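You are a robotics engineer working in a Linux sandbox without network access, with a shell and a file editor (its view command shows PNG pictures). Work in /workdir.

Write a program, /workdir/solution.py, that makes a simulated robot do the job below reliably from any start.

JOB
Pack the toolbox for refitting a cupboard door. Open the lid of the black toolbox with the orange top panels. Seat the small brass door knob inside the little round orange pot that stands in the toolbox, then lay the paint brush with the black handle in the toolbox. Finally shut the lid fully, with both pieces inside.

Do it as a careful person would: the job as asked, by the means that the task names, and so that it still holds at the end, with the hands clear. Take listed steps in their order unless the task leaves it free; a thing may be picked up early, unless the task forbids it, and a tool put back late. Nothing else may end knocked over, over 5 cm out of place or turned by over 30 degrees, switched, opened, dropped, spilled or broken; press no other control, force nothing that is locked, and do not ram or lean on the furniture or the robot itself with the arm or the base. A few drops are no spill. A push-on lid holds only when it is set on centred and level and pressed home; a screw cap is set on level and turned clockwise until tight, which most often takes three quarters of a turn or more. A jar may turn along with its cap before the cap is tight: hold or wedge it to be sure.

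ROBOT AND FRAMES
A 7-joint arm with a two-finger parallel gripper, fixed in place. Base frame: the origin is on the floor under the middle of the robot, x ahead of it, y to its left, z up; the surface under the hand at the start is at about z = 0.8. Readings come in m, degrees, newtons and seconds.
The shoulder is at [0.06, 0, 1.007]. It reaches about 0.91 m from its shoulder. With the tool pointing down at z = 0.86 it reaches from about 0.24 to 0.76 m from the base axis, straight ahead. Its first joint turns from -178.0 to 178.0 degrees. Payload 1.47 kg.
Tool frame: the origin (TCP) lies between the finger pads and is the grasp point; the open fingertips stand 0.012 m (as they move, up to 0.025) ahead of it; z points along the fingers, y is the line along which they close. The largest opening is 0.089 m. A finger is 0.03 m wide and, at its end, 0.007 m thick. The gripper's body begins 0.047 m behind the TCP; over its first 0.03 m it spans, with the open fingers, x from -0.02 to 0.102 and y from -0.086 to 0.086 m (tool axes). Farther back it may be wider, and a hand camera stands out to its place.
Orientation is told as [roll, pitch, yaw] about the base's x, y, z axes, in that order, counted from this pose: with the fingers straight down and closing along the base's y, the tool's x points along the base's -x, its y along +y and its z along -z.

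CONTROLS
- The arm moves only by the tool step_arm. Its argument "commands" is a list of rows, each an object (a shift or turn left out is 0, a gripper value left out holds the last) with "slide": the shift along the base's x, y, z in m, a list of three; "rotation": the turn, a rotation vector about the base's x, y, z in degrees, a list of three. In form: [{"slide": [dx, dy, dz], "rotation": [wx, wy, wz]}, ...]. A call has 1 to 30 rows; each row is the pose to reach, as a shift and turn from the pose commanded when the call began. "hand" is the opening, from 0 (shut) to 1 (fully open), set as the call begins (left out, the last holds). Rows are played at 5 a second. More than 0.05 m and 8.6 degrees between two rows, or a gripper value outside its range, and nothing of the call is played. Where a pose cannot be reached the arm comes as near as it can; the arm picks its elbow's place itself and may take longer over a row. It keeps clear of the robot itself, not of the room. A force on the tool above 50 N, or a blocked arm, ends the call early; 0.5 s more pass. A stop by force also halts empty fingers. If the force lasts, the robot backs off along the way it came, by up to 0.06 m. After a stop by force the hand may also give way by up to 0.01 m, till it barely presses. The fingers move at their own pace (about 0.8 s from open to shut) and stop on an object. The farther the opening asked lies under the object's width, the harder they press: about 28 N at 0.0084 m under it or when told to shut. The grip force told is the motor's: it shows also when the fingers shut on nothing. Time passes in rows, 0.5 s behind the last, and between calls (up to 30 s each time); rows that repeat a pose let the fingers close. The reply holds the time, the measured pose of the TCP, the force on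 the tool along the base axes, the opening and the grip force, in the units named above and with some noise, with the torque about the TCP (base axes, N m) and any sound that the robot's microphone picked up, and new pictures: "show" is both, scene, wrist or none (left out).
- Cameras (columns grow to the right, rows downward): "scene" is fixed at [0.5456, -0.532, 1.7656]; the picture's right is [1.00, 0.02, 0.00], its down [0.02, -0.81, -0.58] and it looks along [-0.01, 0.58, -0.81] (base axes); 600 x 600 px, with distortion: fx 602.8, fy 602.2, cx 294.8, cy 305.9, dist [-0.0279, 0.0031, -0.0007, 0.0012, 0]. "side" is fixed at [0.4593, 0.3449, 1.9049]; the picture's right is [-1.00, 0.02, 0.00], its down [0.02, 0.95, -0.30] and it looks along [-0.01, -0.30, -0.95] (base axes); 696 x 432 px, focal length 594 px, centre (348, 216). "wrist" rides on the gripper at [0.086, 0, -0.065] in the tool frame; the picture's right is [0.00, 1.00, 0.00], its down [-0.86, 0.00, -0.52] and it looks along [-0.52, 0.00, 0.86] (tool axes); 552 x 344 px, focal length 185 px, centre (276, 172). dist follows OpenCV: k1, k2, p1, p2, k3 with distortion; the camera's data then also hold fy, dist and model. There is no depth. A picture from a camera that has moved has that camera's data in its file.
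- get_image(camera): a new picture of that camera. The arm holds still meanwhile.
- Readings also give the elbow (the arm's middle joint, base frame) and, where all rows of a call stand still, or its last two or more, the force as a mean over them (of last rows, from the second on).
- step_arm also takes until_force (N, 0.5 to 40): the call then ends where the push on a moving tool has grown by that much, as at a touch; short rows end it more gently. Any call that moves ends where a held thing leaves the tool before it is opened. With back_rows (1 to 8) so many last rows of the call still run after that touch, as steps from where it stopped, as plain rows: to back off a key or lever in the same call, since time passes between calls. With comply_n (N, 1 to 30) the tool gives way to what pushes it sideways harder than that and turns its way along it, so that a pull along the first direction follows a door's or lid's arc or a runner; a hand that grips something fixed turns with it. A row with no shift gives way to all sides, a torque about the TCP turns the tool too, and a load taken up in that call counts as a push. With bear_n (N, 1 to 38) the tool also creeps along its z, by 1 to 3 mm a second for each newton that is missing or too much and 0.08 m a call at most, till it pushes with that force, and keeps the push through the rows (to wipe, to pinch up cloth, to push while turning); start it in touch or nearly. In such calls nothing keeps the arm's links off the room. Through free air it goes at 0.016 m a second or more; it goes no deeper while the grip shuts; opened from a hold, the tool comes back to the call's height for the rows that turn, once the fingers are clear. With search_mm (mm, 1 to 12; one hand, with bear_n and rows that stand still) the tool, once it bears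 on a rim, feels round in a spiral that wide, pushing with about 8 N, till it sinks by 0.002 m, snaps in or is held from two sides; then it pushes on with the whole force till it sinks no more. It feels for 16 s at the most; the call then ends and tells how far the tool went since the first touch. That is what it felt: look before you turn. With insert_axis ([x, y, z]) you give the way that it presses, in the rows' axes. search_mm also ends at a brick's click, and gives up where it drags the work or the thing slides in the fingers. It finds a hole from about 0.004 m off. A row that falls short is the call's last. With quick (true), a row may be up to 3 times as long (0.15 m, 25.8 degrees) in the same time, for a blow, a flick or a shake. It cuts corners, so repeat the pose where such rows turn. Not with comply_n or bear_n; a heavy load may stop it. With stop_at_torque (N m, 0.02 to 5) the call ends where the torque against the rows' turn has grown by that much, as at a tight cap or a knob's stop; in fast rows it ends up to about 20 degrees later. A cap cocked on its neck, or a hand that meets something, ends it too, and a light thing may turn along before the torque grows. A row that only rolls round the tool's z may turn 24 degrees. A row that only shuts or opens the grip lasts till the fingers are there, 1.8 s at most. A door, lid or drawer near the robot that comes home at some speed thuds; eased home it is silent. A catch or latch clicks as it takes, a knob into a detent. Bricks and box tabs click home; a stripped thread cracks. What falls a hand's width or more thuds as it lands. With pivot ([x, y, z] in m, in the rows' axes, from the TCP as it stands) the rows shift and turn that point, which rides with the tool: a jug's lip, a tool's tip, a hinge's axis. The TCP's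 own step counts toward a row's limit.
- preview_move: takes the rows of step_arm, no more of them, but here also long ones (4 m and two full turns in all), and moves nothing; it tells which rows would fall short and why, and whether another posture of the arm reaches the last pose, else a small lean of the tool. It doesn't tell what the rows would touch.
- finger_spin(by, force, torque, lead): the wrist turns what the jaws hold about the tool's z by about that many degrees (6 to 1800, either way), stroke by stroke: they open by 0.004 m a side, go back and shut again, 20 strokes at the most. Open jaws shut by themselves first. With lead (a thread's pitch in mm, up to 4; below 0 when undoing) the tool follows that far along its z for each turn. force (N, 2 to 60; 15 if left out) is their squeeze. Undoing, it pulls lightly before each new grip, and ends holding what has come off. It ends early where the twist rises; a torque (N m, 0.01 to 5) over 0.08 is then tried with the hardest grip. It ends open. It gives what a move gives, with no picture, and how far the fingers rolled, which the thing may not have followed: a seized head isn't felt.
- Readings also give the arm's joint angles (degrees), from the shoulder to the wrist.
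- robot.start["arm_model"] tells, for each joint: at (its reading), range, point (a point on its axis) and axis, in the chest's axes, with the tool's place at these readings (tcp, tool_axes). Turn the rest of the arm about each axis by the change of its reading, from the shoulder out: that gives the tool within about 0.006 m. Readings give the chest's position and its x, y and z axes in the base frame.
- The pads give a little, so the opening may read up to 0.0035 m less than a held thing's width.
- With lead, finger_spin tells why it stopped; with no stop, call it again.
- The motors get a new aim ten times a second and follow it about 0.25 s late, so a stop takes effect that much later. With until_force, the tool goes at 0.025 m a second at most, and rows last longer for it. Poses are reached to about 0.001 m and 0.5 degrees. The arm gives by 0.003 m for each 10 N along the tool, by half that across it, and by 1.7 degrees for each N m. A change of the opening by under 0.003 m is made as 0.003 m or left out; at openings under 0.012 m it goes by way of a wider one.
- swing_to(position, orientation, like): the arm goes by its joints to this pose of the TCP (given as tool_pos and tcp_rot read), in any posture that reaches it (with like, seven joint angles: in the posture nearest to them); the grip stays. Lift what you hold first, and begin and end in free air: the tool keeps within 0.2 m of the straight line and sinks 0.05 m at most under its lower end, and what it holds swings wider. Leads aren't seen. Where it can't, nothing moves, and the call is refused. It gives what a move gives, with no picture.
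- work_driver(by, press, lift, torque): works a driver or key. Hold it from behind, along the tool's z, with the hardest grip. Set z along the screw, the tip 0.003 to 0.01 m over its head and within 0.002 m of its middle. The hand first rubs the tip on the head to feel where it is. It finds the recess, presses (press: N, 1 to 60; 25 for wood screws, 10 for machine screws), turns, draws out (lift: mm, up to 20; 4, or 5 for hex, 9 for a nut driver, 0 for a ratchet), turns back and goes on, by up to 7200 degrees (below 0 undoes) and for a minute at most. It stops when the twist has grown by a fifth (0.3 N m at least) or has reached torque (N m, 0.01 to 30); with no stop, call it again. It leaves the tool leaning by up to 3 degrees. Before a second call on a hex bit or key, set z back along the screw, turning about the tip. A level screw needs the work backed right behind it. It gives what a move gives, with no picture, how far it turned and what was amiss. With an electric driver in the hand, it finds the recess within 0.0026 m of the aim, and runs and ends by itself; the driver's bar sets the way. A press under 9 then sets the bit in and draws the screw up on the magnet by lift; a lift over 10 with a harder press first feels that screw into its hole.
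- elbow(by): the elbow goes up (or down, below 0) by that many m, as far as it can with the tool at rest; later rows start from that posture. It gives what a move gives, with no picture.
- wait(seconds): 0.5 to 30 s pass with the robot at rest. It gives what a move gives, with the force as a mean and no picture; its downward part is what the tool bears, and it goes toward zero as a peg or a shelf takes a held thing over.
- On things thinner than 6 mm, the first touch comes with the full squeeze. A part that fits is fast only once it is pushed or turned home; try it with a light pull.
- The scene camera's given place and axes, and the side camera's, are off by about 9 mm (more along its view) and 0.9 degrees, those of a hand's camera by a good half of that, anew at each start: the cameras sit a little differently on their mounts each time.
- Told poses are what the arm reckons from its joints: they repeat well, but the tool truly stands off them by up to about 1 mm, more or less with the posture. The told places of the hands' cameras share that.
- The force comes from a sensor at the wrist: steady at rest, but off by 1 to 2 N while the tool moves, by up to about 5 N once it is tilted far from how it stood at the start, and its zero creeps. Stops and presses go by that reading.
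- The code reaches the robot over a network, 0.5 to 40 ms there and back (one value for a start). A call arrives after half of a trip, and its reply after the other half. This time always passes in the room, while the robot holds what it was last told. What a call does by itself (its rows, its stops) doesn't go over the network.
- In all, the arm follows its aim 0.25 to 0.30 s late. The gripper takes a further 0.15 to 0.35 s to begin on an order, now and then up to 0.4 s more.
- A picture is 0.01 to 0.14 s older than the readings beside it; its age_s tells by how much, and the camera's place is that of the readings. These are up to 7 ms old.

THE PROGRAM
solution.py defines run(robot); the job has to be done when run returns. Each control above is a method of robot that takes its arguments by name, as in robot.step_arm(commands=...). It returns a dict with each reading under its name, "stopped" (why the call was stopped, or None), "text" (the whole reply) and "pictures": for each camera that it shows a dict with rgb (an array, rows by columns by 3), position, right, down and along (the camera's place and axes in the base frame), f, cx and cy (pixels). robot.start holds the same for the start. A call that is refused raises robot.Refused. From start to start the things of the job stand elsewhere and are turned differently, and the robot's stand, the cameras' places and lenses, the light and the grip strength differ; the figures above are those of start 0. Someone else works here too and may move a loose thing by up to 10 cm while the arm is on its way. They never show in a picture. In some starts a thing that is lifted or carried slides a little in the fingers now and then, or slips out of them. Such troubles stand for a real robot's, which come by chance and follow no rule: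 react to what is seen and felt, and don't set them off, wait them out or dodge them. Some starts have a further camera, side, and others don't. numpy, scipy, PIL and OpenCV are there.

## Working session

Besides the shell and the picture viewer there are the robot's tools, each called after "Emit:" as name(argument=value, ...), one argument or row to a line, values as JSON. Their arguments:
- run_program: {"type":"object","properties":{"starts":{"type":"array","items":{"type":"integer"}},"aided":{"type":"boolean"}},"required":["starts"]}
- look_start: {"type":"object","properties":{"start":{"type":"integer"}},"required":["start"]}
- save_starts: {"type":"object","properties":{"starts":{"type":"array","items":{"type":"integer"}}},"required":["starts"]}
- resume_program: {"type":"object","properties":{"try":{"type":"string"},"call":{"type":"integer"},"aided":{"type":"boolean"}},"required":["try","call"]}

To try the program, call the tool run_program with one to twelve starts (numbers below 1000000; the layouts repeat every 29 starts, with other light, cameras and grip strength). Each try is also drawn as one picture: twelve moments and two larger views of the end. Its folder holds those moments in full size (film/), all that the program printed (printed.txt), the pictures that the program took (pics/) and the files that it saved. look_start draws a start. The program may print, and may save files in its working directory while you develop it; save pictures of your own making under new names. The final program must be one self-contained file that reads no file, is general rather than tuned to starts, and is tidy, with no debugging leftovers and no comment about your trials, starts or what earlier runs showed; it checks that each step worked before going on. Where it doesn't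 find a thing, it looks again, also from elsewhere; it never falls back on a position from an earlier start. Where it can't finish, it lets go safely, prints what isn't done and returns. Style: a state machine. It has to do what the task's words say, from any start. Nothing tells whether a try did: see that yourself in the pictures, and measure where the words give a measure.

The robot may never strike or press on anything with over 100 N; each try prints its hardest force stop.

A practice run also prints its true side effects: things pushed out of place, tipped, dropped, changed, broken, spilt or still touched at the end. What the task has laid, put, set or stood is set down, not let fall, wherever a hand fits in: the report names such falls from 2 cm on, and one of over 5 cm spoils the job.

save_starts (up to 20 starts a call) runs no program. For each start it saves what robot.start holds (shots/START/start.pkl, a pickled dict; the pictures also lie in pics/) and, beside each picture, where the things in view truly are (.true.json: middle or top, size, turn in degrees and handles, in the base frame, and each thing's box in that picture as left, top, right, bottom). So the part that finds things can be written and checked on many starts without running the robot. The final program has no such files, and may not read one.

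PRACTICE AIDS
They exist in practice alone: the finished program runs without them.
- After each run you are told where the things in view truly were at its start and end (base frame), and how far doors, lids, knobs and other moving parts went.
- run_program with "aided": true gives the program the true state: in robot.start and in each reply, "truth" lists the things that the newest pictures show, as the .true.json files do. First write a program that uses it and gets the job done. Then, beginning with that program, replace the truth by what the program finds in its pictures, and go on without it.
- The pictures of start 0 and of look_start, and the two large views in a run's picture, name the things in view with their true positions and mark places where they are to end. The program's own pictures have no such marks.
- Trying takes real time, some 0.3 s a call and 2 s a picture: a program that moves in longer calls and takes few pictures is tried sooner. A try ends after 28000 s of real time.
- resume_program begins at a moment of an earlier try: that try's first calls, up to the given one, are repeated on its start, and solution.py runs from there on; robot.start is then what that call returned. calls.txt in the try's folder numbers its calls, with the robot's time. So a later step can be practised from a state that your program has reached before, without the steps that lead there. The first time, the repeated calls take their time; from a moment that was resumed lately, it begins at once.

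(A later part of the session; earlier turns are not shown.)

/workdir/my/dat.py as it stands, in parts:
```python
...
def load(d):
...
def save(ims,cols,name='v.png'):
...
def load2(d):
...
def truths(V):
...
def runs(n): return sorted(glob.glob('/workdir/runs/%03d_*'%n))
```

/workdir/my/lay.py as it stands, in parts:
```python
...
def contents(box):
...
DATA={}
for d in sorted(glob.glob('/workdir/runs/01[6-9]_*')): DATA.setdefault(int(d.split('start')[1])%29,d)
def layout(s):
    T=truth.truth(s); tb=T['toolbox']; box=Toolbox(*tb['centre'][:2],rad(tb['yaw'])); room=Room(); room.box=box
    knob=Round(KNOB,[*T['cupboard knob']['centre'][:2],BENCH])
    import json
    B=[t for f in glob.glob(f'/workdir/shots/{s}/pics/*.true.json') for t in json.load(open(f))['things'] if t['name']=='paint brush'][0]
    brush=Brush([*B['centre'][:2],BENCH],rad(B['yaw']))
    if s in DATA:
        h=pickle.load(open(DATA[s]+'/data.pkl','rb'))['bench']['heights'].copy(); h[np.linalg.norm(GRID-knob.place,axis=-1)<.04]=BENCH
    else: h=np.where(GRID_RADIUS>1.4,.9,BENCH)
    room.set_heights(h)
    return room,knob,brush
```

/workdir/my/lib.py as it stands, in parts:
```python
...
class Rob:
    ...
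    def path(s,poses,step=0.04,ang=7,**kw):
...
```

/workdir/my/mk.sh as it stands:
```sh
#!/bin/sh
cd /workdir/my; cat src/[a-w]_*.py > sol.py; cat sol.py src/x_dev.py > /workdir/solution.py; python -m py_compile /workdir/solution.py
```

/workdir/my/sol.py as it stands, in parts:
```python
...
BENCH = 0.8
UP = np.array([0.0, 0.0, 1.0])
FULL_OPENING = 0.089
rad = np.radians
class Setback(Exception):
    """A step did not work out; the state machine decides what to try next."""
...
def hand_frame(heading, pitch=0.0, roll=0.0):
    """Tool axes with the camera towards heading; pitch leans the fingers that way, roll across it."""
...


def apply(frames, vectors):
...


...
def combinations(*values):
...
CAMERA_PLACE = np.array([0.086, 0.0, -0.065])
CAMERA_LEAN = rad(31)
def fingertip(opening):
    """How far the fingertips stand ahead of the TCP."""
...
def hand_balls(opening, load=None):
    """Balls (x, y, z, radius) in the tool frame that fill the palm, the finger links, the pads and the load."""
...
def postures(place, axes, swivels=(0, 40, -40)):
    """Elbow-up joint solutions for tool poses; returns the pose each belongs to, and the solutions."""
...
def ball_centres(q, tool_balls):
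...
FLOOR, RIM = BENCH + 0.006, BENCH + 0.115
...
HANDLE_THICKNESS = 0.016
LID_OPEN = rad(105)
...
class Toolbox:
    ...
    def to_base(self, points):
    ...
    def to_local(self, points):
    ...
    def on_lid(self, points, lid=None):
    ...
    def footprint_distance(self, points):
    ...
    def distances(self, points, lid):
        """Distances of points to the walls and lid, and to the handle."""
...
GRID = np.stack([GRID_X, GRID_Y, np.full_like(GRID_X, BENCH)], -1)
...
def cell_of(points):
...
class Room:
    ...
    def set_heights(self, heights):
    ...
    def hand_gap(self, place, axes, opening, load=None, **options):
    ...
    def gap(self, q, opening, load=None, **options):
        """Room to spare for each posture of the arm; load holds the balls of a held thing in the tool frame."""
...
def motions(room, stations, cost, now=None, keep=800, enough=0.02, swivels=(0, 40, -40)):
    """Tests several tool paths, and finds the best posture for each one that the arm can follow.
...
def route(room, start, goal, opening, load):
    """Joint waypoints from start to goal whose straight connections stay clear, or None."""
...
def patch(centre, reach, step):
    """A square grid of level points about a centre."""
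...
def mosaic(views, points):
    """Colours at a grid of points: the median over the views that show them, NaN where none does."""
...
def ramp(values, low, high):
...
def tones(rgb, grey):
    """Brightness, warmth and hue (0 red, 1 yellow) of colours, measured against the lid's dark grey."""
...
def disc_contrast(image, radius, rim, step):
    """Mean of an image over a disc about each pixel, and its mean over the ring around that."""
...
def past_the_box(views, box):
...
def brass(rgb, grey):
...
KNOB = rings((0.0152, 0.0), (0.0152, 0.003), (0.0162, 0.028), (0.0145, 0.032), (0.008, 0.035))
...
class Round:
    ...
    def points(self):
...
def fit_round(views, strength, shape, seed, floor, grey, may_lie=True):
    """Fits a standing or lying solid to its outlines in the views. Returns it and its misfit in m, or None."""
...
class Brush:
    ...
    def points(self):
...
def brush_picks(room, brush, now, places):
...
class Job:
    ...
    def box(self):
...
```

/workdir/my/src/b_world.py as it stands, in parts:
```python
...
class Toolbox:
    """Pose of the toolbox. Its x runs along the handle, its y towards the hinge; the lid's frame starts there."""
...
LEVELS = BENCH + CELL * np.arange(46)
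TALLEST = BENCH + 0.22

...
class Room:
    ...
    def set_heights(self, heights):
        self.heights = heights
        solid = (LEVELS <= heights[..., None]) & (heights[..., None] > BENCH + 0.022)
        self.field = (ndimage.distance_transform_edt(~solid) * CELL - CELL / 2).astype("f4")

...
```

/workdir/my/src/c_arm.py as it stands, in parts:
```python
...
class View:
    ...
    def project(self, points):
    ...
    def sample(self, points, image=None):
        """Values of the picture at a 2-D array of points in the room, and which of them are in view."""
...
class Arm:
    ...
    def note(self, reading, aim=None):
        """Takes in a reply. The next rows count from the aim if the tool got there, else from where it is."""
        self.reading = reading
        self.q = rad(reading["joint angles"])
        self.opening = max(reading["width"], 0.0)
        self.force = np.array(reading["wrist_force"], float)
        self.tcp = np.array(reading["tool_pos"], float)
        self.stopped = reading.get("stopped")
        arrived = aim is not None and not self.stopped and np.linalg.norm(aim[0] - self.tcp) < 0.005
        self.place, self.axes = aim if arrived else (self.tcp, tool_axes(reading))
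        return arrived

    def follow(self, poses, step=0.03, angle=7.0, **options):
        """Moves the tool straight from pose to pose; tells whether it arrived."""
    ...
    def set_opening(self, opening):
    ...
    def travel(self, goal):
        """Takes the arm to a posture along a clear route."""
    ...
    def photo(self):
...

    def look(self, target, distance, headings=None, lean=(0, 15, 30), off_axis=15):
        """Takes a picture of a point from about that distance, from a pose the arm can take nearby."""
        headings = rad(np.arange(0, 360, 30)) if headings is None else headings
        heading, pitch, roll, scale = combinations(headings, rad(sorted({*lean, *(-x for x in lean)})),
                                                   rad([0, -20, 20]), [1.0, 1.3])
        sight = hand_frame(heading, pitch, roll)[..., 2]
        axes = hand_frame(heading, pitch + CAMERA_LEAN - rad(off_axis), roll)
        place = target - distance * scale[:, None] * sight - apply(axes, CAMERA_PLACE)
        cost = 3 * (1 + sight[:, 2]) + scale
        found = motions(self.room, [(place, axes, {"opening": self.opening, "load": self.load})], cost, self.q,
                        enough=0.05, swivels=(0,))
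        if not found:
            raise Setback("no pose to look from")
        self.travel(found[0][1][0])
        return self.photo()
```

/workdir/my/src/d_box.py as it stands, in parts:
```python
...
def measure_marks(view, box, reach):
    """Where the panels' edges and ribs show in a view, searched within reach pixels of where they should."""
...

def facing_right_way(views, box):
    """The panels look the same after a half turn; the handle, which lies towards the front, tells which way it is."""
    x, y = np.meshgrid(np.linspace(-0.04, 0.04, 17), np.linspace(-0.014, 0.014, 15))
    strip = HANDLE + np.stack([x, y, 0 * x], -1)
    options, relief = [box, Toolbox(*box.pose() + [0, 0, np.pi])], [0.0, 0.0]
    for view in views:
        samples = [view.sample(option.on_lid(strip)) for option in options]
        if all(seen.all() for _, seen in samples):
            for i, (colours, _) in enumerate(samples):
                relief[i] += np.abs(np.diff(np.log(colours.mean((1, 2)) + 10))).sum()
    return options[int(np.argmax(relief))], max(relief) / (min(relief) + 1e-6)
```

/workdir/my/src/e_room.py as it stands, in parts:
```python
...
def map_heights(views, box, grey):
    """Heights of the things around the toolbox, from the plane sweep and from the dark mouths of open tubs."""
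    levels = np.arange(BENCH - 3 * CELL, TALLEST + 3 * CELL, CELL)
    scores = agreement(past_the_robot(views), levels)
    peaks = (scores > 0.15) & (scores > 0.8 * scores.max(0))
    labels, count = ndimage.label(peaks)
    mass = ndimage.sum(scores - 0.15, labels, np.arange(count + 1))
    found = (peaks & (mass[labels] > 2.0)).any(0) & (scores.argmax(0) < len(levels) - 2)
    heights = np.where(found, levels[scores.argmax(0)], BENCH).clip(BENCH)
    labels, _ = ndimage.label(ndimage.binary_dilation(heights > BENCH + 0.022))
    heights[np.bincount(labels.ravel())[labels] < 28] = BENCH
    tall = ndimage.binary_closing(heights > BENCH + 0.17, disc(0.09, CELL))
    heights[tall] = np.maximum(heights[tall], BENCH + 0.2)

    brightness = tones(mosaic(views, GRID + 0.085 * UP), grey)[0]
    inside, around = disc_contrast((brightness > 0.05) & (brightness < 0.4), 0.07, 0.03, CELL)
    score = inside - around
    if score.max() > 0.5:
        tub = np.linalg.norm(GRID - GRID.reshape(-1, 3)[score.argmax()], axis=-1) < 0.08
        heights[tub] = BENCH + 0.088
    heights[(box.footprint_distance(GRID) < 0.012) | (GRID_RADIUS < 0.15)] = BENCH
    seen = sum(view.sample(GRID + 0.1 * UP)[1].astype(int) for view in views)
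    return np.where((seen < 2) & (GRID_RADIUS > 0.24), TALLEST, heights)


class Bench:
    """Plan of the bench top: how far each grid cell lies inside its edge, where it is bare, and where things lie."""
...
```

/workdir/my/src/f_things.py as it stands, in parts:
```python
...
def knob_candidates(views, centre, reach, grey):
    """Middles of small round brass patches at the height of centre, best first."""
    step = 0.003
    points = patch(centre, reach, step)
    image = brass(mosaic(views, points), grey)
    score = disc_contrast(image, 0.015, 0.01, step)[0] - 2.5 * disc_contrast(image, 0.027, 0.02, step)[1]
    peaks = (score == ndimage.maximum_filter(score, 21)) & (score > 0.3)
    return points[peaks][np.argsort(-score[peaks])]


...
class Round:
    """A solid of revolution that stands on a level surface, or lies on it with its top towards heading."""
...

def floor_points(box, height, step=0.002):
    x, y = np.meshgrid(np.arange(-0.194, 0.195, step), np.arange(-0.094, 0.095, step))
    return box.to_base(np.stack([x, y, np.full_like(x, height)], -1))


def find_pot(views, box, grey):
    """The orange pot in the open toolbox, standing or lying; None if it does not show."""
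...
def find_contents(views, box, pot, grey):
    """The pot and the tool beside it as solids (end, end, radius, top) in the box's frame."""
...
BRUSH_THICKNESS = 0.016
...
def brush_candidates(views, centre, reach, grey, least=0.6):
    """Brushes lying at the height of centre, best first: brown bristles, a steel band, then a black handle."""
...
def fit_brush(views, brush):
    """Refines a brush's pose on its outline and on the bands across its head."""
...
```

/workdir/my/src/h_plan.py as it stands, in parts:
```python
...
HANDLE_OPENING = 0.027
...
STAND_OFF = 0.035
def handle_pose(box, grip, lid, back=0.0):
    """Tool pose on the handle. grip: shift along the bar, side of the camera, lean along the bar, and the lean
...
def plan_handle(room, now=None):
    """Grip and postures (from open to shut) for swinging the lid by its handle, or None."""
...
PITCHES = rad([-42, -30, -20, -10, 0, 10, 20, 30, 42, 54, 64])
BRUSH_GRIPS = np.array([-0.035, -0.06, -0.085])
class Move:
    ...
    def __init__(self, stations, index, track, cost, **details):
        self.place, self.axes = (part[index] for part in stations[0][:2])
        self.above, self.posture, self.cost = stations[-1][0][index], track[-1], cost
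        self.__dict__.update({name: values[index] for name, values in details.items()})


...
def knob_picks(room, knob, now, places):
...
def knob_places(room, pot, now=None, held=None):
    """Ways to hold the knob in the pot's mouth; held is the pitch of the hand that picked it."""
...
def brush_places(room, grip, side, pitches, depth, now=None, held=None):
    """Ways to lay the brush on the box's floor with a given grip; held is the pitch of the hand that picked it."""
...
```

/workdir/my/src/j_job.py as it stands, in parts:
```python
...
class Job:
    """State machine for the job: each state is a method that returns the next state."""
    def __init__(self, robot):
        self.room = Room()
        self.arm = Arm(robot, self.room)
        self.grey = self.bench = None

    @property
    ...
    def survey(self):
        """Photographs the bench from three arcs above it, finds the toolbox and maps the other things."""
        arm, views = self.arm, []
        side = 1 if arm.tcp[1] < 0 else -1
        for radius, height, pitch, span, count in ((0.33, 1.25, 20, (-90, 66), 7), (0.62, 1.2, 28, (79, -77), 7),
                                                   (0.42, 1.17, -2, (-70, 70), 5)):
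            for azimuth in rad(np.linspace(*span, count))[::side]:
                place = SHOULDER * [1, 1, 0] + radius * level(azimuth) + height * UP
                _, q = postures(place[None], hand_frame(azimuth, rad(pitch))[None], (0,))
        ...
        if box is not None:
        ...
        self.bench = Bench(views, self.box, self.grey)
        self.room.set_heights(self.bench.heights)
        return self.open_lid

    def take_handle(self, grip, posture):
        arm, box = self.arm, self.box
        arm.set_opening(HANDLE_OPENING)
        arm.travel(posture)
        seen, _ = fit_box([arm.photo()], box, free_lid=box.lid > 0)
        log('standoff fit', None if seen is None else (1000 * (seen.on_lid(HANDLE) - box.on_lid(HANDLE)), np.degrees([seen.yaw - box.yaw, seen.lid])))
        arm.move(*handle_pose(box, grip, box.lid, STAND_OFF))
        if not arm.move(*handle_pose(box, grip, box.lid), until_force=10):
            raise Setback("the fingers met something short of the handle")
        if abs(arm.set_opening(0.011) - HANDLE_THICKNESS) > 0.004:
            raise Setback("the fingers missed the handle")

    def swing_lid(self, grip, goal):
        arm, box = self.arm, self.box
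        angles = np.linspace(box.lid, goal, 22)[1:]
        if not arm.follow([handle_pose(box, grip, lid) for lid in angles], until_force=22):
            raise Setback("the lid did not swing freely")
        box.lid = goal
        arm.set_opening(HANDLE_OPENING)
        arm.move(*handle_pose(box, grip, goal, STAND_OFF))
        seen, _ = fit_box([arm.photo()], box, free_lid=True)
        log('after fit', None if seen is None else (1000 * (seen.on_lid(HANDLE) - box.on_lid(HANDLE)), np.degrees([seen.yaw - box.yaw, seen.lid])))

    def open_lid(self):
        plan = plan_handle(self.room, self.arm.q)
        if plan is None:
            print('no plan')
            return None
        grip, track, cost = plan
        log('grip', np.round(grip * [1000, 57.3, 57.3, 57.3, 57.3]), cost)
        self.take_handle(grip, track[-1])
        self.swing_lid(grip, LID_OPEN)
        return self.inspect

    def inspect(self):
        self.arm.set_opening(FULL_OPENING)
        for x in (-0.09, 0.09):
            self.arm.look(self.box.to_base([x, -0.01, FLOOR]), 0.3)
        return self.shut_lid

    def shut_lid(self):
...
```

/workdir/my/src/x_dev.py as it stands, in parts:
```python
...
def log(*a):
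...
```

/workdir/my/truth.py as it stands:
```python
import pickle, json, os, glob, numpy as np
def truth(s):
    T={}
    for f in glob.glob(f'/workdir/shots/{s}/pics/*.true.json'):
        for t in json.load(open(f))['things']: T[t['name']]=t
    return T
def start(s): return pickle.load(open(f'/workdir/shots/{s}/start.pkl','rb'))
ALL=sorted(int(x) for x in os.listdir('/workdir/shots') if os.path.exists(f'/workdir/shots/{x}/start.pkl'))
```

View /workdir/my/v.png

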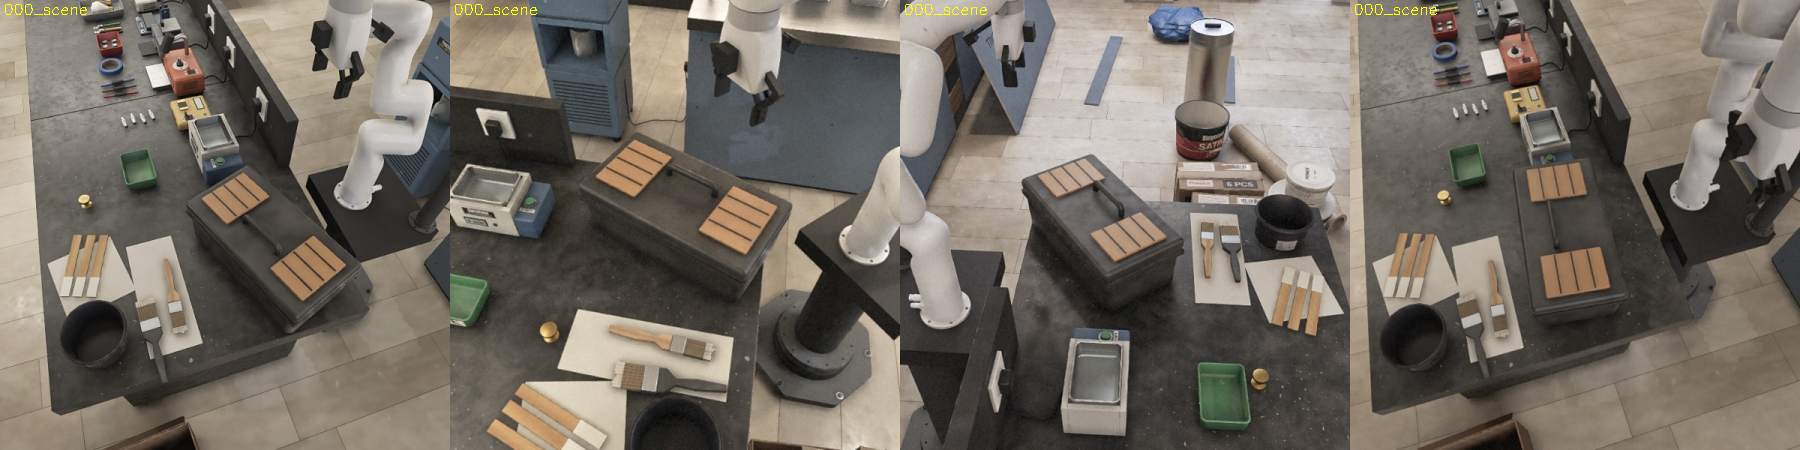

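```bash
cd /workdir/my; cat > t19.py <<'E'
from lay import *
dg=lambda x:int(round(np.degrees(x)))
room,knob,brush=layout(11)
r,c=cell_of(brush.place); print(np.round((room.heights[r-14:r+22:2,c-10:c+14]-.8)*1000).astype(int))
for thr in (.828,.85):
    room.set_heights(np.where(room.heights<thr,BENCH,room.heights))
    B=brush_picks(room,brush,None,[])
    for b in B[:3]: print(thr,'g%.3f s%d p%d r%d d%.4f c%.1f'%(b.grip,dg(b.side),dg(b.pitch),dg(np.arcsin(b.axes[2,1])),b.depth,b.cost-9),np.degrees(b.posture).round())
E
python t19.py
```

```text
[[ 8 16  8  8  8  8  8  8  8  8  8  8  8  8  8  8  0  0  0  0  0  0 88 88]
 [ 8 16 16  8 16 16  8  8  8  8  8  8 16 16  8  8  0  0  0 88 88 88 88 88]
 [16 16 16 16  8  8  8  8  0  0  0 16 16 16 16  8  8  0 88 88 88 88 88 88]
 [16 16 16  8  8  8  8  8  0 16 16 16 16 16 16  8  0 88 88 88 88 88 88 88]
 [16 16 16 16 16  8  8  8 16 16 16 16 16 16 16  8 88 88 88 88 88 88 88 88]
 [ 0 24 16 16 16  8  8 16 16 16 16 16 16 16 16  8 88 88 88 88 88 88 88 88]
 [16 16 16 16 16  8  8  8  8 16 16 16 16 16  8  8 88 88 88 88 88 88 88 88]
 [ 8  8  0  0  0  8  8  8  8  0  0  0 16 16  0  0  0 88 88 88 88 88 88 88]
 [ 0  0  0  0  0  8  0  8  8  8  0  8  8  0  0  0  0  0  0 88 88 88 88 88]
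 [ 0  0  0  0  0  0  0  0  0  0  0  0  0  0  0  0  0  0  0  0  0  0 88 88]
 [ 0  0  0  0  0  0  0  0  0  8  8 16 16  8  0  0  0  0  0  0  0  0  0  0]
 [ 0  0  0  0  0  0  0 16  8  8  8  8  8  8  0  0  0  0  0  0  0  0  0  0]
 [ 0  0  0  0  0  0  0 16 16  8  8  0  0  0  0  0  0  0  0  0  0  0  0  0]
 [ 0  0  0  0  0  0  0  0 16  8  8  0  0  0  0  0  0  0  0  0  0  0  0  0]
 [ 0  0  0  0  0  0  0  0  0  0  0  0  0  0  0  0  0  0  0  0  0  0  0  0]
 [ 0  0  0  0  0  0  0  0  0  0  0  0  0  0  0  0  0  0  0  0  0  0  0  0]
 [ 0  0  0  0  0  0  0  0  0  0  0  0  0  0  0  0  0  0  0  0  0  0  0  0]
 [ 0  0  0  0  0  0  0  0  0  0  0  0  0  0  0  0  0  0  0  0  0  0  0  0]]
```

```bash
cd /workdir/my; cat > t19.py <<'E'
from lay import *
dg=lambda x:int(round(np.degrees(x)))
room,knob,brush=layout(11)
room.set_heights(np.where(room.heights<.828,BENCH,room.heights))
for side in (0,np.pi):
  for pitch in rad([-30,-20,-10,0,10,20,30]):
    for roll in rad([-32,-24,-16,16,24,32]):
        axes=hand_frame(brush.yaw+side,pitch,roll)[None]; point=brush.place-.035*brush.axes[:,0]+.008*UP
        place=point-(fingertip(.021)+.006)*axes[:,:,2]
        i,q=postures(place,axes)
        if len(i):
            c,r=ball_centres(q,hand_balls(.034)); body,_=room.box.distances(c,0.)
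            print(dg(side),dg(pitch),dg(roll),np.round(room.hand_gap(place,axes,.034,close=True),3),np.round(room.gap(q,.034,close=True),3),np.round((body-r).min(1),3),(body-r).argmin(1),np.degrees(q[0]).round())
E
python t19.py
```

```text
0 -30 16 [-0.018] [-0.018 -0.018 -0.018] [0.035 0.016 0.032] [13  5 13] [19. 68.  0. 43. 32. 50. 86.]
0 -30 24 [-0.006] [-0.006 -0.006 -0.006] [0.016 0.016 0.015] [13 13 13] [21. 60.  0. 60. 39. 34. 75.]
0 -30 32 [-0.016] [-0.018 -0.016 -0.016] [-0.008 -0.005 -0.005] [14 13 14] [23. 56.  0. 69. 50. 23. 62.]
0 -20 16 [-0.002] [-0.002 -0.013] [ 0.048 -0.003] [5 5] [ 21.  72.   0.  34.  17.  54. 100.]
0 -20 24 [-0.032] [-0.032 -0.032 -0.032] [0.039 0.042 0.032] [14 16 13] [23. 60.  0. 58. 19. 34. 94.]
0 -20 32 [-0.064] [-0.064 -0.064 -0.064] [0.004 0.004 0.002] [14 16 14] [24. 56.  0. 70. 22. 19. 89.]
0 -10 24 [-0.056] [-0.056 -0.056 -0.056] [0.062 0.033 0.053] [16  5 13] [ 25.  63.   0.  52.  -0.  40. 112.]
0 -10 32 [-0.052] [-0.052 -0.052 -0.052] [0.021 0.019 0.017] [16 16 14] [ 25.  57.   0.  67.  -8.  23. 117.]
0 0 24 [-0.072] [-0.072 -0.072 -0.072] [ 0.049 -0.007  0.041] [5 5 4] [ 27.  71.   0.  34. -13.  54. 122.]
0 0 32 [-0.065] [-0.065 -0.065 -0.065] [0.032 0.035 0.039] [16 16 16] [ 27.  60.   0.  57. -24.  35. 133.]
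0 10 32 [-0.022] [-0.022 -0.022 -0.022] [ 0.047 -0.     0.047] [16  5 16] [ 31.  70.   0.  40. -32.  52. 138.]
180 -10 -32 [-0.048] [-0.048 -0.048 -0.048] [ 0.047 -0.     0.047] [16  5 16] [ 31.  70.   0.  40. -32.  52. -42.]
180 0 -32 [-0.065] [-0.065 -0.065 -0.065] [0.032 0.035 0.039] [16 16 16] [ 27.  60.   0.  57. -24.  35. -47.]
180 0 -24 [-0.072] [-0.072 -0.072 -0.072] [ 0.049 -0.007  0.041] [5 5 4] [ 27.  71.   0.  34. -13.  54. -58.]
180 10 -32 [-0.052] [-0.052 -0.052 -0.052] [0.021 0.019 0.017] [16 16 14] [ 25.  57.   0.  67.  -8.  23. -63.]
180 10 -24 [-0.056] [-0.056 -0.056 -0.056] [0.062 0.033 0.053] [16  5 13] [ 25.  63.   0.  52.  -0.  40. -68.]
180 20 -32 [-0.023] [-0.023 -0.023 -0.023] [0.004 0.004 0.002] [14 16 14] [ 24.  56.   0.  70.  22.  19. -91.]
180 20 -24 [-0.023] [-0.023 -0.023 -0.023] [0.039 0.042 0.032] [14 16 13] [ 23.  60.   0.  58.  19.  34. -86.]
180 20 -16 [-0.01] [-0.01  -0.013] [ 0.048 -0.003] [5 5] [ 21.  72.   0.  34.  17.  54. -80.]
180 30 -32 [-0.022] [-0.022 -0.022 -0.022] [-0.008 -0.005 -0.005] [14 13 14] [  23.   56.    0.   69.   50.   23. -118.]
180 30 -24 [-0.012] [-0.012 -0.012 -0.012] [0.016 0.016 0.015] [13 13 13] [  21.   60.    0.   60.   39.   34. -105.]
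180 30 -16 [-0.018] [-0.018 -0.018 -0.018] [0.035 0.016 0.032] [13  5 13] [ 19.  68.   0.  43.  32.  50. -94.]
```

```bash
cd /workdir/my; sed -i 's/heights\[..., None\] > BENCH + 0.022/heights[..., None] > LOW_THINGS/; s/^TALLEST = BENCH + 0.22/LOW_THINGS, TALLEST = BENCH + 0.028, BENCH + 0.22/' src/b_world.py; sed -i 's/binary_dilation(heights > BENCH + 0.022))/binary_dilation(heights > LOW_THINGS))/; s/heights\[np.bincount(labels.ravel())\[labels\] < 28\] = BENCH/heights[(np.bincount(labels.ravel())[labels] < 28) \& (heights > LOW_THINGS)] = BENCH/' src/e_room.py; ./mk.sh; python - <<'E'
s=open('lay.py').read()
s=s.replace("h=pickle.load(open(DATA[s]+'/data.pkl','rb'))['bench']['heights'].copy();","h=bench(s).heights.copy();")
s=s.replace("def layout(s):","""import os
def bench(s):
    f='/tmp/bench%d.pkl'%s
    if not os.path.exists(f):
        V,D=load2(DATA[s]); pickle.dump(Bench([v for v in V if v.state=='survey'][:19],Toolbox(*D.get('home',D['box'])),D['grey']),open(f,'wb'))
    return pickle.load(open(f,'rb'))
def layout(s):""")
open('lay.py','w').write(s)
E
python t18.py 2>&1 | head -6
```

```text
11 box [0.455 0.173] 111 knob [ 0.914 -0.182] r0.873 brush [0.804 0.306] -89 r0.804
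     shut knob p54 c0.5 brush g-0.035 s0 p-10 r-24 d-0.0041 c1.4
     far knob p54 c0.5 brush g-0.035 s0 p-10 r-24 d-0.0041 c1.4
13 box [ 0.456 -0.255] -68 knob [ 0.838 -0.188] r0.800 brush [0.687 0.033] -41 r0.628
     shut knob p30 c0.1 brush g-0.060 s180 p-20 r8 d-0.0010 c0.5
     far knob p30 c0.1 brush g-0.060 s0 p20 r-8 d-0.0010 c0.5
```

```bash
cd /workdir/my; cat > t20.py <<'E'
from dat import *
def scored(views,centre,reach,grey):
    step=.003; points=patch(centre,reach,step); image=brass(mosaic(views,points),grey)
    score=disc_contrast(image,0.015,0.01,step)[0]-2.5*disc_contrast(image,0.027,0.02,step)[1]
    peaks=(score==ndimage.maximum_filter(score,21))&(score>0.3); o=np.argsort(-score[peaks]); return points[peaks][o],score[peaks][o]
for d in runs(16):
    V,D=load2(d); box=Toolbox(*D['box']); S=past_the_box([v for v in V if v.state=='survey'][:19],box); k=np.array(truths(V)['cupboard knob'][0]['centre']); g=D['grey']
    P,s=scored(S,np.array([.3,0,.825]),.9,g); ok=np.linalg.norm((P-k)[:,:2],axis=1)<.02
    o='%s survey true %s false %s |'%(d[-2:],s[ok].round(2),s[~ok][:3].round(2))
    tr=[];fa=[]
    for v in S:
        c=v.place+v.axes[:,2]*(.825-v.place[2])/v.axes[2,2]
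        P,s=scored([v],c,.3,g)
        for p,x in list(zip(P,s))[:3]:
            f=fit_round([v],brass,KNOB,p*[1,1,0]+.818*UP,BENCH,g,False)
            (tr if np.linalg.norm((p-k)[:2])<.02 else fa).append((round(float(x),2),None if f is None else round(1000*f[1],1)))
    fa=[x for x in fa if x[1] is not None and x[1]<1.6]
    print(o,sorted(tr,key=lambda x:x[0])[:4],'|',sorted(fa)[::-1][:4])
E
python t20.py | sed 's/np.float64//g'
```

```text
59 survey true [0.96] false [0.35] | [(0.76, (0.7)), (0.78, (1.0)), (0.86, (0.5)), (0.89, (1.0))] | []
61 survey true [0.91] false [0.61 0.54 0.47] | [(0.93, (0.6)), (0.98, (0.6))] | [(0.52, (1.3))]
62 survey true [0.94] false [0.7  0.54 0.34] | [(0.73, (0.6)), (0.91, (0.5)), (0.92, (0.5)), (0.93, (1.0))] | [(0.7, (1.5)), (0.62, (1.4))]
63 survey true [0.99] false [0.96 0.9  0.42] | [(0.53, (1.0)), (0.92, (0.6)), (0.96, (0.9)), (0.98, (0.6))] | [(0.96, (1.5))]
64 survey true [0.88] false [0.7  0.57 0.55] | [(0.98, (0.6)), (0.99, (0.5))] | [(0.69, (0.9)), (0.67, (1.1)), (0.63, (1.4))]
65 survey true [0.84] false [0.61 0.59 0.57] | [(0.91, (1.9)), (1.0, (0.4))] | [(0.7, (1.1)), (0.64, (1.2)), (0.41, (1.3))]
67 survey true [0.99] false [0.59 0.54 0.45] | [(0.73, (1.1)), (0.91, (0.7)), (0.95, (0.4)), (0.96, (0.5))] | [(0.51, (1.4)), (0.5, (1.4)), (0.5, (1.3))]
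68 survey true [0.73] false [0.62 0.5  0.39] | [(0.73, (3.3)), (0.81, (0.9)), (0.98, (0.8))] | []
69 survey true [0.83] false [0.73 0.69 0.49] | [(0.73, (0.7)), (0.96, (1.0))] | [(0.62, (1.2))]
70 survey true [0.94] false [0.8  0.76 0.48] | [(0.57, (0.9)), (0.71, (1.1)), (0.81, (0.8)), (0.9, (0.9))] | [(0.79, (1.5)), (0.76, (1.5))]
71 survey true [0.77] false [0.65 0.55 0.51] | [(0.97, (0.6)), (0.98, (0.6))] | []
72 survey true [0.86] false [0.84 0.69 0.56] | [(0.94, (0.7))] | []
```

```bash
cd /workdir/my; cat > t21.py <<'E'
exec(open('t20.py').read().split('for d in')[0])
TR=[];FA=[];ims=[]
for d in runs(16):
    V,D=load2(d); box=Toolbox(*D['box']); S=past_the_box([v for v in V if v.state=='survey'][:19],box); k=np.array(truths(V)['cupboard knob'][0]['centre']); g=D['grey']
    for vs,c,r in [(S,np.array([.3,0,.825]),.9)]+[([v],v.place+v.axes[:,2]*(.825-v.place[2])/v.axes[2,2],.3) for v in S]:
        P,s=scored(vs,c,r,g)
        for p,x in list(zip(P,s))[:3]:
            if x<.5: continue
            b,w,h=tones(mosaic(vs,patch(p,.009,.003)),g); ok=np.linalg.norm((p-k)[:2])<.02
            (TR if ok else FA).append((x,np.median(b),np.median(w),np.median(h),len(vs)))
            if not ok and np.median(w)>.12 and x>.6: ims.append(mosaic(vs,patch(p,.06,.001)))
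TR,FA=np.array(TR),np.array(FA)
print(len(TR),np.percentile(TR,[0,5,50,95,100],axis=0)); print(len(FA),np.percentile(FA,[0,5,50,95,100],axis=0))
save(ims[:36],12)
E
python t21.py
```

```text
66 [[ 0.5287  1.3039  0.0995  0.5962  1.    ]
 [ 0.7277  1.4742  0.1286  0.6213  1.    ]
 [ 0.9468  2.1893  0.1901  0.6696  1.    ]
 [ 0.9993  3.3785  0.2086  0.8408 19.    ]
 [ 1.      3.694   0.214   0.8858 19.    ]]
186 [[ 0.5005  0.9187  0.0592  0.5679  1.    ]
 [ 0.5093  1.2835  0.0693  0.58    1.    ]
 [ 0.6103  1.598   0.0885  0.6115  1.    ]
 [ 0.9205  2.7578  0.1506  0.7186 19.    ]
 [ 0.9728  2.9214  0.1966  0.8242 19.    ]]
```

View /workdir/my/v.png

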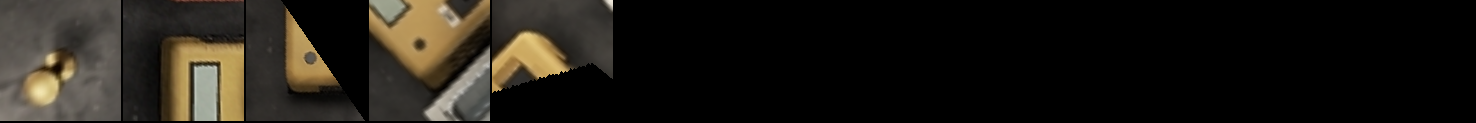

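```bash
cd /workdir/my; python - <<'E'
s=open('src/f_things.py').read()
a=s.index("    image = brass(mosaic(views, points), grey)"); b=s.index("    return points[peaks]")
s=s[:a]+'''    colours = mosaic(views, points)
    brightness, warm, _ = tones(colours, grey)
    image = np.where(np.isnan(colours[..., 0]), 0.2, brass(colours, grey))
    rich = image * ramp(warm + 0.04 * ramp(brightness, 2.5, 3.2), 0.09, 0.13)
    score = disc_contrast(rich, 0.015, 0.01, step)[0] - 2.5 * disc_contrast(image, 0.027, 0.02, step)[1]
    peaks = (score == ndimage.maximum_filter(score, 21)) & (score > 0.4)
'''+s[b:]
s=s.replace('''def floor_points(''','''def floor_under(box, point):
    return FLOOR if box.footprint_distance(point) < -0.01 else BENCH


def find_knob(view, near, reach, box, grey):
    """The knob within reach of a point, or None."""
    for seed in knob_candidates([view], near * [1, 1, 0] + (BENCH + 0.026) * UP, reach + 0.05, grey)[:3]:
        fitted = fit_round([view], brass, KNOB, seed, floor_under(box, seed), grey, may_lie=False)
        if fitted and fitted[1] < 0.0028 and np.linalg.norm((seed - near)[:2]) < reach:
            return fitted[0]
    return None


def knob_share(views, pot, grey):
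    """How much of a knob-sized patch in the pot looks like brass, in the view that shows most."""
    points = patch(pot.place + 0.032 * UP, 0.034, 0.002)
    mouth = np.linalg.norm((points - pot.place)[..., :2], axis=-1) < 0.02
    return max(disc_contrast(brass(mosaic([view], points), grey), 0.012, 0.004, 0.002)[0][mouth].max() for view in views)


def floor_points(''')
s+='''

def find_brush(view, near, reach, box, grey):
    found = brush_candidates([view], near * [1, 1, 0] + floor_under(box, near) * UP, reach + 0.1, grey)
    return fit_brush([view], found[0]) if found else None


def looks_the_same(first, second, brush):
    """Whether two views agree on the strip where the brush lay."""
    x, y = np.meshgrid(np.arange(-0.125, 0.125, 0.002), np.arange(-0.03, 0.031, 0.002))
    points = brush.place + np.stack([x, y, 0.011 + 0 * x], -1) @ brush.axes.T
    (a, seen), (b, also_seen) = first.sample(points), second.sample(points)
    a, b = (np.log(cv2.blur(colours, (3, 3))[seen & also_seen].mean(-1) + 15) for colours in (a, b))
    return len(a) > 300 and np.corrcoef(a, b)[0, 1] > 0.75
'''
open('src/f_things.py','w').write(s)

s=open('src/d_box.py').read()
s=s.replace('''def facing_right_way''','''def lid_in_place(view, box):
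    """Whether a close view shows the panels within a few mm of where this pose of the box puts them."""
    local, pixels, normal = measure_marks(view, box, 7)
    near = np.abs(((view.project(box.on_lid(local)) - pixels) * normal).sum(1)) < 4.5
    return near.sum() >= 6 and near.mean() > 0.75


def facing_right_way''')
open('src/d_box.py','w').write(s)

s=open('src/c_arm.py').read()
s=s.replace("np.linalg.norm(aim[0] - self.tcp) < 0.005","np.linalg.norm(aim[0] - self.tcp) < 0.01")
a=s.index("    def look(self")
s=s[:a]+'''    def look(self, target, distance, headings=None):
        """Takes a picture of a point from about that distance, with open fingers, from a pose nearby."""
        headings = rad(np.arange(0, 360, 30)) if headings is None else headings
        heading, pitch, roll, scale = combinations(headings, rad([-30, -15, 0, 15, 30, 45]), rad([0, -20, 20]), [1.0, 1.3])
        sight = hand_frame(heading, pitch, roll)[..., 2]
        axes = hand_frame(heading, pitch + CAMERA_LEAN - rad(15), roll)
        place = target - distance * scale[:, None] * sight - apply(axes, CAMERA_PLACE)
        cost = 3 * (1 + sight[:, 2]) + scale
        if self.room.box is not None:
            rays = target + np.linspace(0.1, 1, 25)[:, None, None] * (place + apply(axes, CAMERA_PLACE) - target)
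            higher = rays[..., 2] > target[2] + 0.05
            cost += 3 * ((self.room.box.distances(rays, self.room.box.lid)[0] < 0.02) & higher).any(0)
        found = motions(self.room, [(place, axes, {"opening": FULL_OPENING, "load": self.load})], cost, self.q,
                        enough=0.05, swivels=(0,))
        if not found:
            raise Setback("no pose to look from")
        self.travel(found[0][1][0])
        if self.load is None and self.opening < FULL_OPENING - 0.005:
            self.set_opening(FULL_OPENING)
        return self.photo()
'''
open('src/c_arm.py','w').write(s)

s=open('src/j_job.py').read()
a=s.index("    def take_handle(")
s=s[:a].replace("        self.grey = self.bench = None\n","        self.grey = self.bench = self.knob = self.brush = self.pot = self.grasp = None\n").replace('''        self.room.set_heights(self.bench.heights)
''','''        self.room.set_heights(self.bench.heights)
        views, middle = past_the_box(views, self.box), np.array([0.3, 0, BENCH])
        self.knob = Round(KNOB, knob_candidates(views, middle + 0.026 * UP, 0.9, self.grey)[0] - 0.026 * UP)
        self.brush = brush_candidates(views, middle, 0.9, self.grey)[0]
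''')+'''    def take_handle(self, grip, posture):
        arm, box = self.arm, self.box
        arm.set_opening(HANDLE_OPENING)
        arm.travel(posture)
        log('in place', lid_in_place(arm.photo(), box))
        if not arm.move(*handle_pose(box, grip, box.lid), until_force=10):
            raise Setback("the fingers met something short of the handle")
        if abs(arm.set_opening(0.011) - HANDLE_THICKNESS) > 0.004:
            raise Setback("the fingers missed the handle")

    def swing_lid(self, grip, goal):
        arm, box = self.arm, self.box
        angles = np.linspace(box.lid, goal, 21)[1:]
        if not goal:
            angles = np.r_[angles[:-1], rad(np.linspace(4.5, -0.5, 11))]
        if not arm.follow([handle_pose(box, grip, lid) for lid in angles], until_force=22):
            raise Setback("the lid did not swing freely")
        box.lid = goal
        arm.set_opening(HANDLE_OPENING)
        arm.move(*handle_pose(box, grip, goal, STAND_OFF))
        log('in place', lid_in_place(arm.photo(), box))

    def open_lid(self):
        plan = plan_handle(self.room, self.arm.q)
        if plan is None:
            print('no plan')
            return None
        grip, track, cost = plan
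        log('grip', np.round(grip * [1000, 57.3, 57.3, 57.3, 57.3]), cost)
        self.take_handle(grip, track[-1])
        self.swing_lid(grip, LID_OPEN)
        return self.inspect

    def inspect(self):
        views = [self.arm.look(self.box.to_base([x, -0.01, FLOOR]), 0.3) for x in (-0.09, 0.09)]
        self.pot = find_pot(views, self.box, self.grey)
        if self.pot is None:
            raise Setback("the pot was not found")
        share = knob_share(views, self.pot, self.grey)
        inside = [find_brush(view, self.box.to_base([0, 0, FLOOR]), 0.12, self.box, self.grey) for view in views]
        log('pot', self.box.to_local(self.pot.place), self.pot.upright, 'knob share', share, 'brush', [b and self.box.to_local(b.place) for b in inside])
        if any(b is not None and self.box.footprint_distance(b.points()).max() < 0 for b in inside):
            return self.shut_lid
        self.room.contents = find_contents(views, self.box, self.pot, self.grey)
        return self.fetch_knob if share < 0.4 else self.fetch_brush

    def take(self, move, widths, load):
        arm = self.arm
        if not arm.move(move.place, move.axes, until_force=6) and arm.tcp[2] > move.place[2] + 0.004:
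            arm.move(move.above)
            raise Setback("the fingers met something on the way down")
        if not widths[0] < arm.set_opening(0) < widths[1]:
            arm.set_opening(move.opening)
            arm.move(move.above)
            raise Setback("the grasp missed")
        arm.load, self.grasp = load, move
        arm.move(move.above, step=0.015)

    def set_down(self, move):
        arm = self.arm
        arm.move(move.place + 0.035 * UP, move.axes, until_force=8)
        arm.move(move.place - 0.003 * UP, step=0.003, until_force=4)
        log('short of place', arm.tcp - move.place)
        arm.set_opening(move.opening)
        arm.load = None
        arm.move(move.above)

    def fetch_knob(self):
        arm = self.arm
        knob = find_knob(arm.look(self.knob.place + 0.02 * UP, 0.28), self.knob.place, 0.15, self.box, self.grey)
        if knob is None:
            raise Setback("the knob was not found")
        self.room.set_heights(np.where(np.linalg.norm(GRID - knob.place, axis=-1) < 0.04, BENCH, self.room.heights))
        moves = knob_picks(self.room, knob, arm.q, knob_places(self.room, self.pot))
        if not moves:
            raise Setback("the knob is out of reach")
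        move = moves[0]
        arm.travel(move.posture)
        arm.set_opening(move.opening)
        seen = find_knob(arm.photo(), knob.place, 0.03, self.box, self.grey)
        log('knob', knob.place, seen and seen.place, 'pitch', np.degrees(move.pitch))
        if seen is None:
            raise Setback("the knob has moved")
        move.place = move.place + seen.place - knob.place
        self.take(move, (0.025, 0.046), knob_load(move, seen))
        return self.seat_knob

    def seat_knob(self):
        arm = self.arm
        moves = knob_places(self.room, self.pot, arm.q, self.grasp.pitch)
        if not moves:
            raise Setback("the pot is out of reach")
        move = moves[0]
        arm.travel(move.posture)
        seen = find_pot([arm.photo()], self.box, self.grey)
        log('pot', self.pot.place, seen and seen.place, 'pitch', np.degrees(move.pitch))
        self.set_down(move)
        return self.inspect

    def fetch_brush(self):
        arm = self.arm
        view = arm.look(self.brush.place, 0.28)
        brush = find_brush(view, self.brush.place, 0.15, self.box, self.grey)
        if brush is None:
            raise Setback("the brush was not found")
        moves = brush_picks(self.room, brush, arm.q, brush_place_options(self.room))
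        if not moves:
            raise Setback("the brush is out of reach")
        move = moves[0]
        arm.travel(move.posture)
        arm.set_opening(move.opening)
        log('brush', brush.place, np.degrees(brush.yaw), looks_the_same(view, arm.photo(), brush), move.grip, move.side, np.degrees([move.pitch, np.arcsin(move.axes[2, 1])]), move.depth)
        self.take(move, (0.01, 0.025), brush_load(move, brush))
        return self.lay_brush

    def lay_brush(self):
        arm, grasp = self.arm, self.grasp
        moves = brush_places(self.room, grasp.grip, grasp.side, grasp.pitch + rad([0, -10, 10, -20, 20]), grasp.depth,
                             arm.q, grasp.pitch)
        if not moves:
            raise Setback("no way to lay the brush in the box")
        move = moves[0]
        arm.travel(move.posture)
        arm.photo()
        log('bed', move.bed, np.degrees([move.pitch, np.arcsin(move.axes[2, 1])]))
        self.set_down(move)
        return self.inspect

    def shut_lid(self):
        plan = plan_handle(self.room, self.arm.q)
        grip, track, _ = plan
        self.take_handle(grip, track[0])
        self.swing_lid(grip, 0.0)
        return None


def run(robot):
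    job = Job(robot)
    state = job.survey
    for _ in range(12):
        if state is None:
            break
        log('STATE', state.__name__)
        try:
            state = state()
        except Setback as trouble:
            print(state.__name__, trouble)
            break
'''
open('src/j_job.py','w').write(s)

s=open('src/h_plan.py').read()
s=s.replace("        self.above, self.posture, self.cost = stations[-1][0][index], track[-1], cost\n","        self.above, self.opening = stations[-1][0][index], stations[0][2][\"opening\"]\n        self.posture, self.cost = track[-1], cost\n")
s+='''

def brush_place_options(room):
    return [move for grip, side in zip(*combinations(BRUSH_GRIPS, [0, np.pi]))
            for move in brush_places(room, grip, side, PITCHES, 0.004)]


def knob_load(move, knob):
    return np.append((knob.place + 0.017 * UP - move.place) @ move.axes, 0.024)[None]


def brush_load(move, brush):
    x = np.linspace(-0.1, 0.1, 9)
    centres = brush.place + x[:, None] * brush.axes[:, 0] + BRUSH_THICKNESS / 2 * UP
    return np.column_stack([(centres - move.place) @ move.axes, np.where(x < 0, 0.014, 0.026)])
'''
open('src/h_plan.py','w').write(s)
E
./mk.sh; cat > t22.py <<'E'
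from lay import *
for d in runs(16):
    V,D=load2(d); box=Toolbox(*D['box']); S=past_the_box([v for v in V if v.state=='survey'][:19],box); k=np.array(truths(V)['cupboard knob'][0]['centre']); g=D['grey']
    K=knob_candidates(S,np.array([.3,0,.826]),.9,g); B=brush_candidates(S,np.array([.3,0,.8]),.9,g)
    I=[v for v in V if v.state=='inspect']
    print(d[-2:],np.round(1000*np.linalg.norm((K-k)[:,:2],axis=1)),len(B),I and knob_share(I,find_pot(I,box,g),g),[find_brush(v,box.to_base([0,0,FLOOR]),.12,box,g) for v in I])
room,knob,brush=layout(3); room.box.lid=LID_OPEN; pot,room.contents=contents(room.box); t=time.time(); P=brush_place_options(room); print(len(P),time.time()-t); m=brush_picks(room,brush,None,P)[0]; print(brush_load(m,brush),time.time()-t)
V,D=load2(runs(16)[8]); room,_,_=layout(11); room.box=Toolbox(*D['box'],LID_OPEN); q=rad(V[-1].reading['joint angles']); print(np.degrees(q),room.gap(q[None],.027),room.gap(q[None],.089))
g=rad(np.array(V[3].reading['joint angles'])); t=time.time(); print(route(room,q,g,.027,None),time.time()-t)
E
python t22.py
```

```text
59 [3.] 1 0.0 [None, None]
61 [  5. 356.] 1 0.0 [None, None]
62 [2.] 1 0.0 [None, None]
63 [4.] 1 0.0 [None, None]
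64 [4.] 2 0.0 [None, None]
65 [5.] 1 0.0 [None, None]
67 [1.] 1 0.0 [None, None]
68 [2.] 1 0.0 [None, None]
69 [1.] 1 [] []
70 [1.] 1 0.0 [None, None]
71 [  1. 520.] 1 0.0 [None, None]
72 [7.] 1 0.0 [None, None]
1763 1.4810726642608643
[[ 0.064   0.      0.0375  0.014 ]
 [ 0.0394  0.      0.0331  0.014 ]
 [ 0.0148  0.      0.0288  0.014 ]
 [-0.0098  0.      0.0245  0.014 ]
 [-0.0345  0.      0.0201  0.026 ]
 [-0.0591  0.      0.0158  0.026 ]
 [-0.0837  0.      0.0114  0.026 ]
 [-0.1083  0.      0.0071  0.026 ]
 [-0.1329  0.      0.0028  0.026 ]] 1.5295748710632324
[ 94.7 -68.    6.3 158.8 135.6 -78.6  -8.1] [0.0087] [0.0058]
[array([ 1.5884, -1.603 ,  0.3585,  2.6275,  2.4946, -1.075 ,  0.1346]), array([-0.2025, -0.6196,  0.    ,  1.8727, -0.007 ,  1.5411,  0.007 ])] 0.3638932704925537
```

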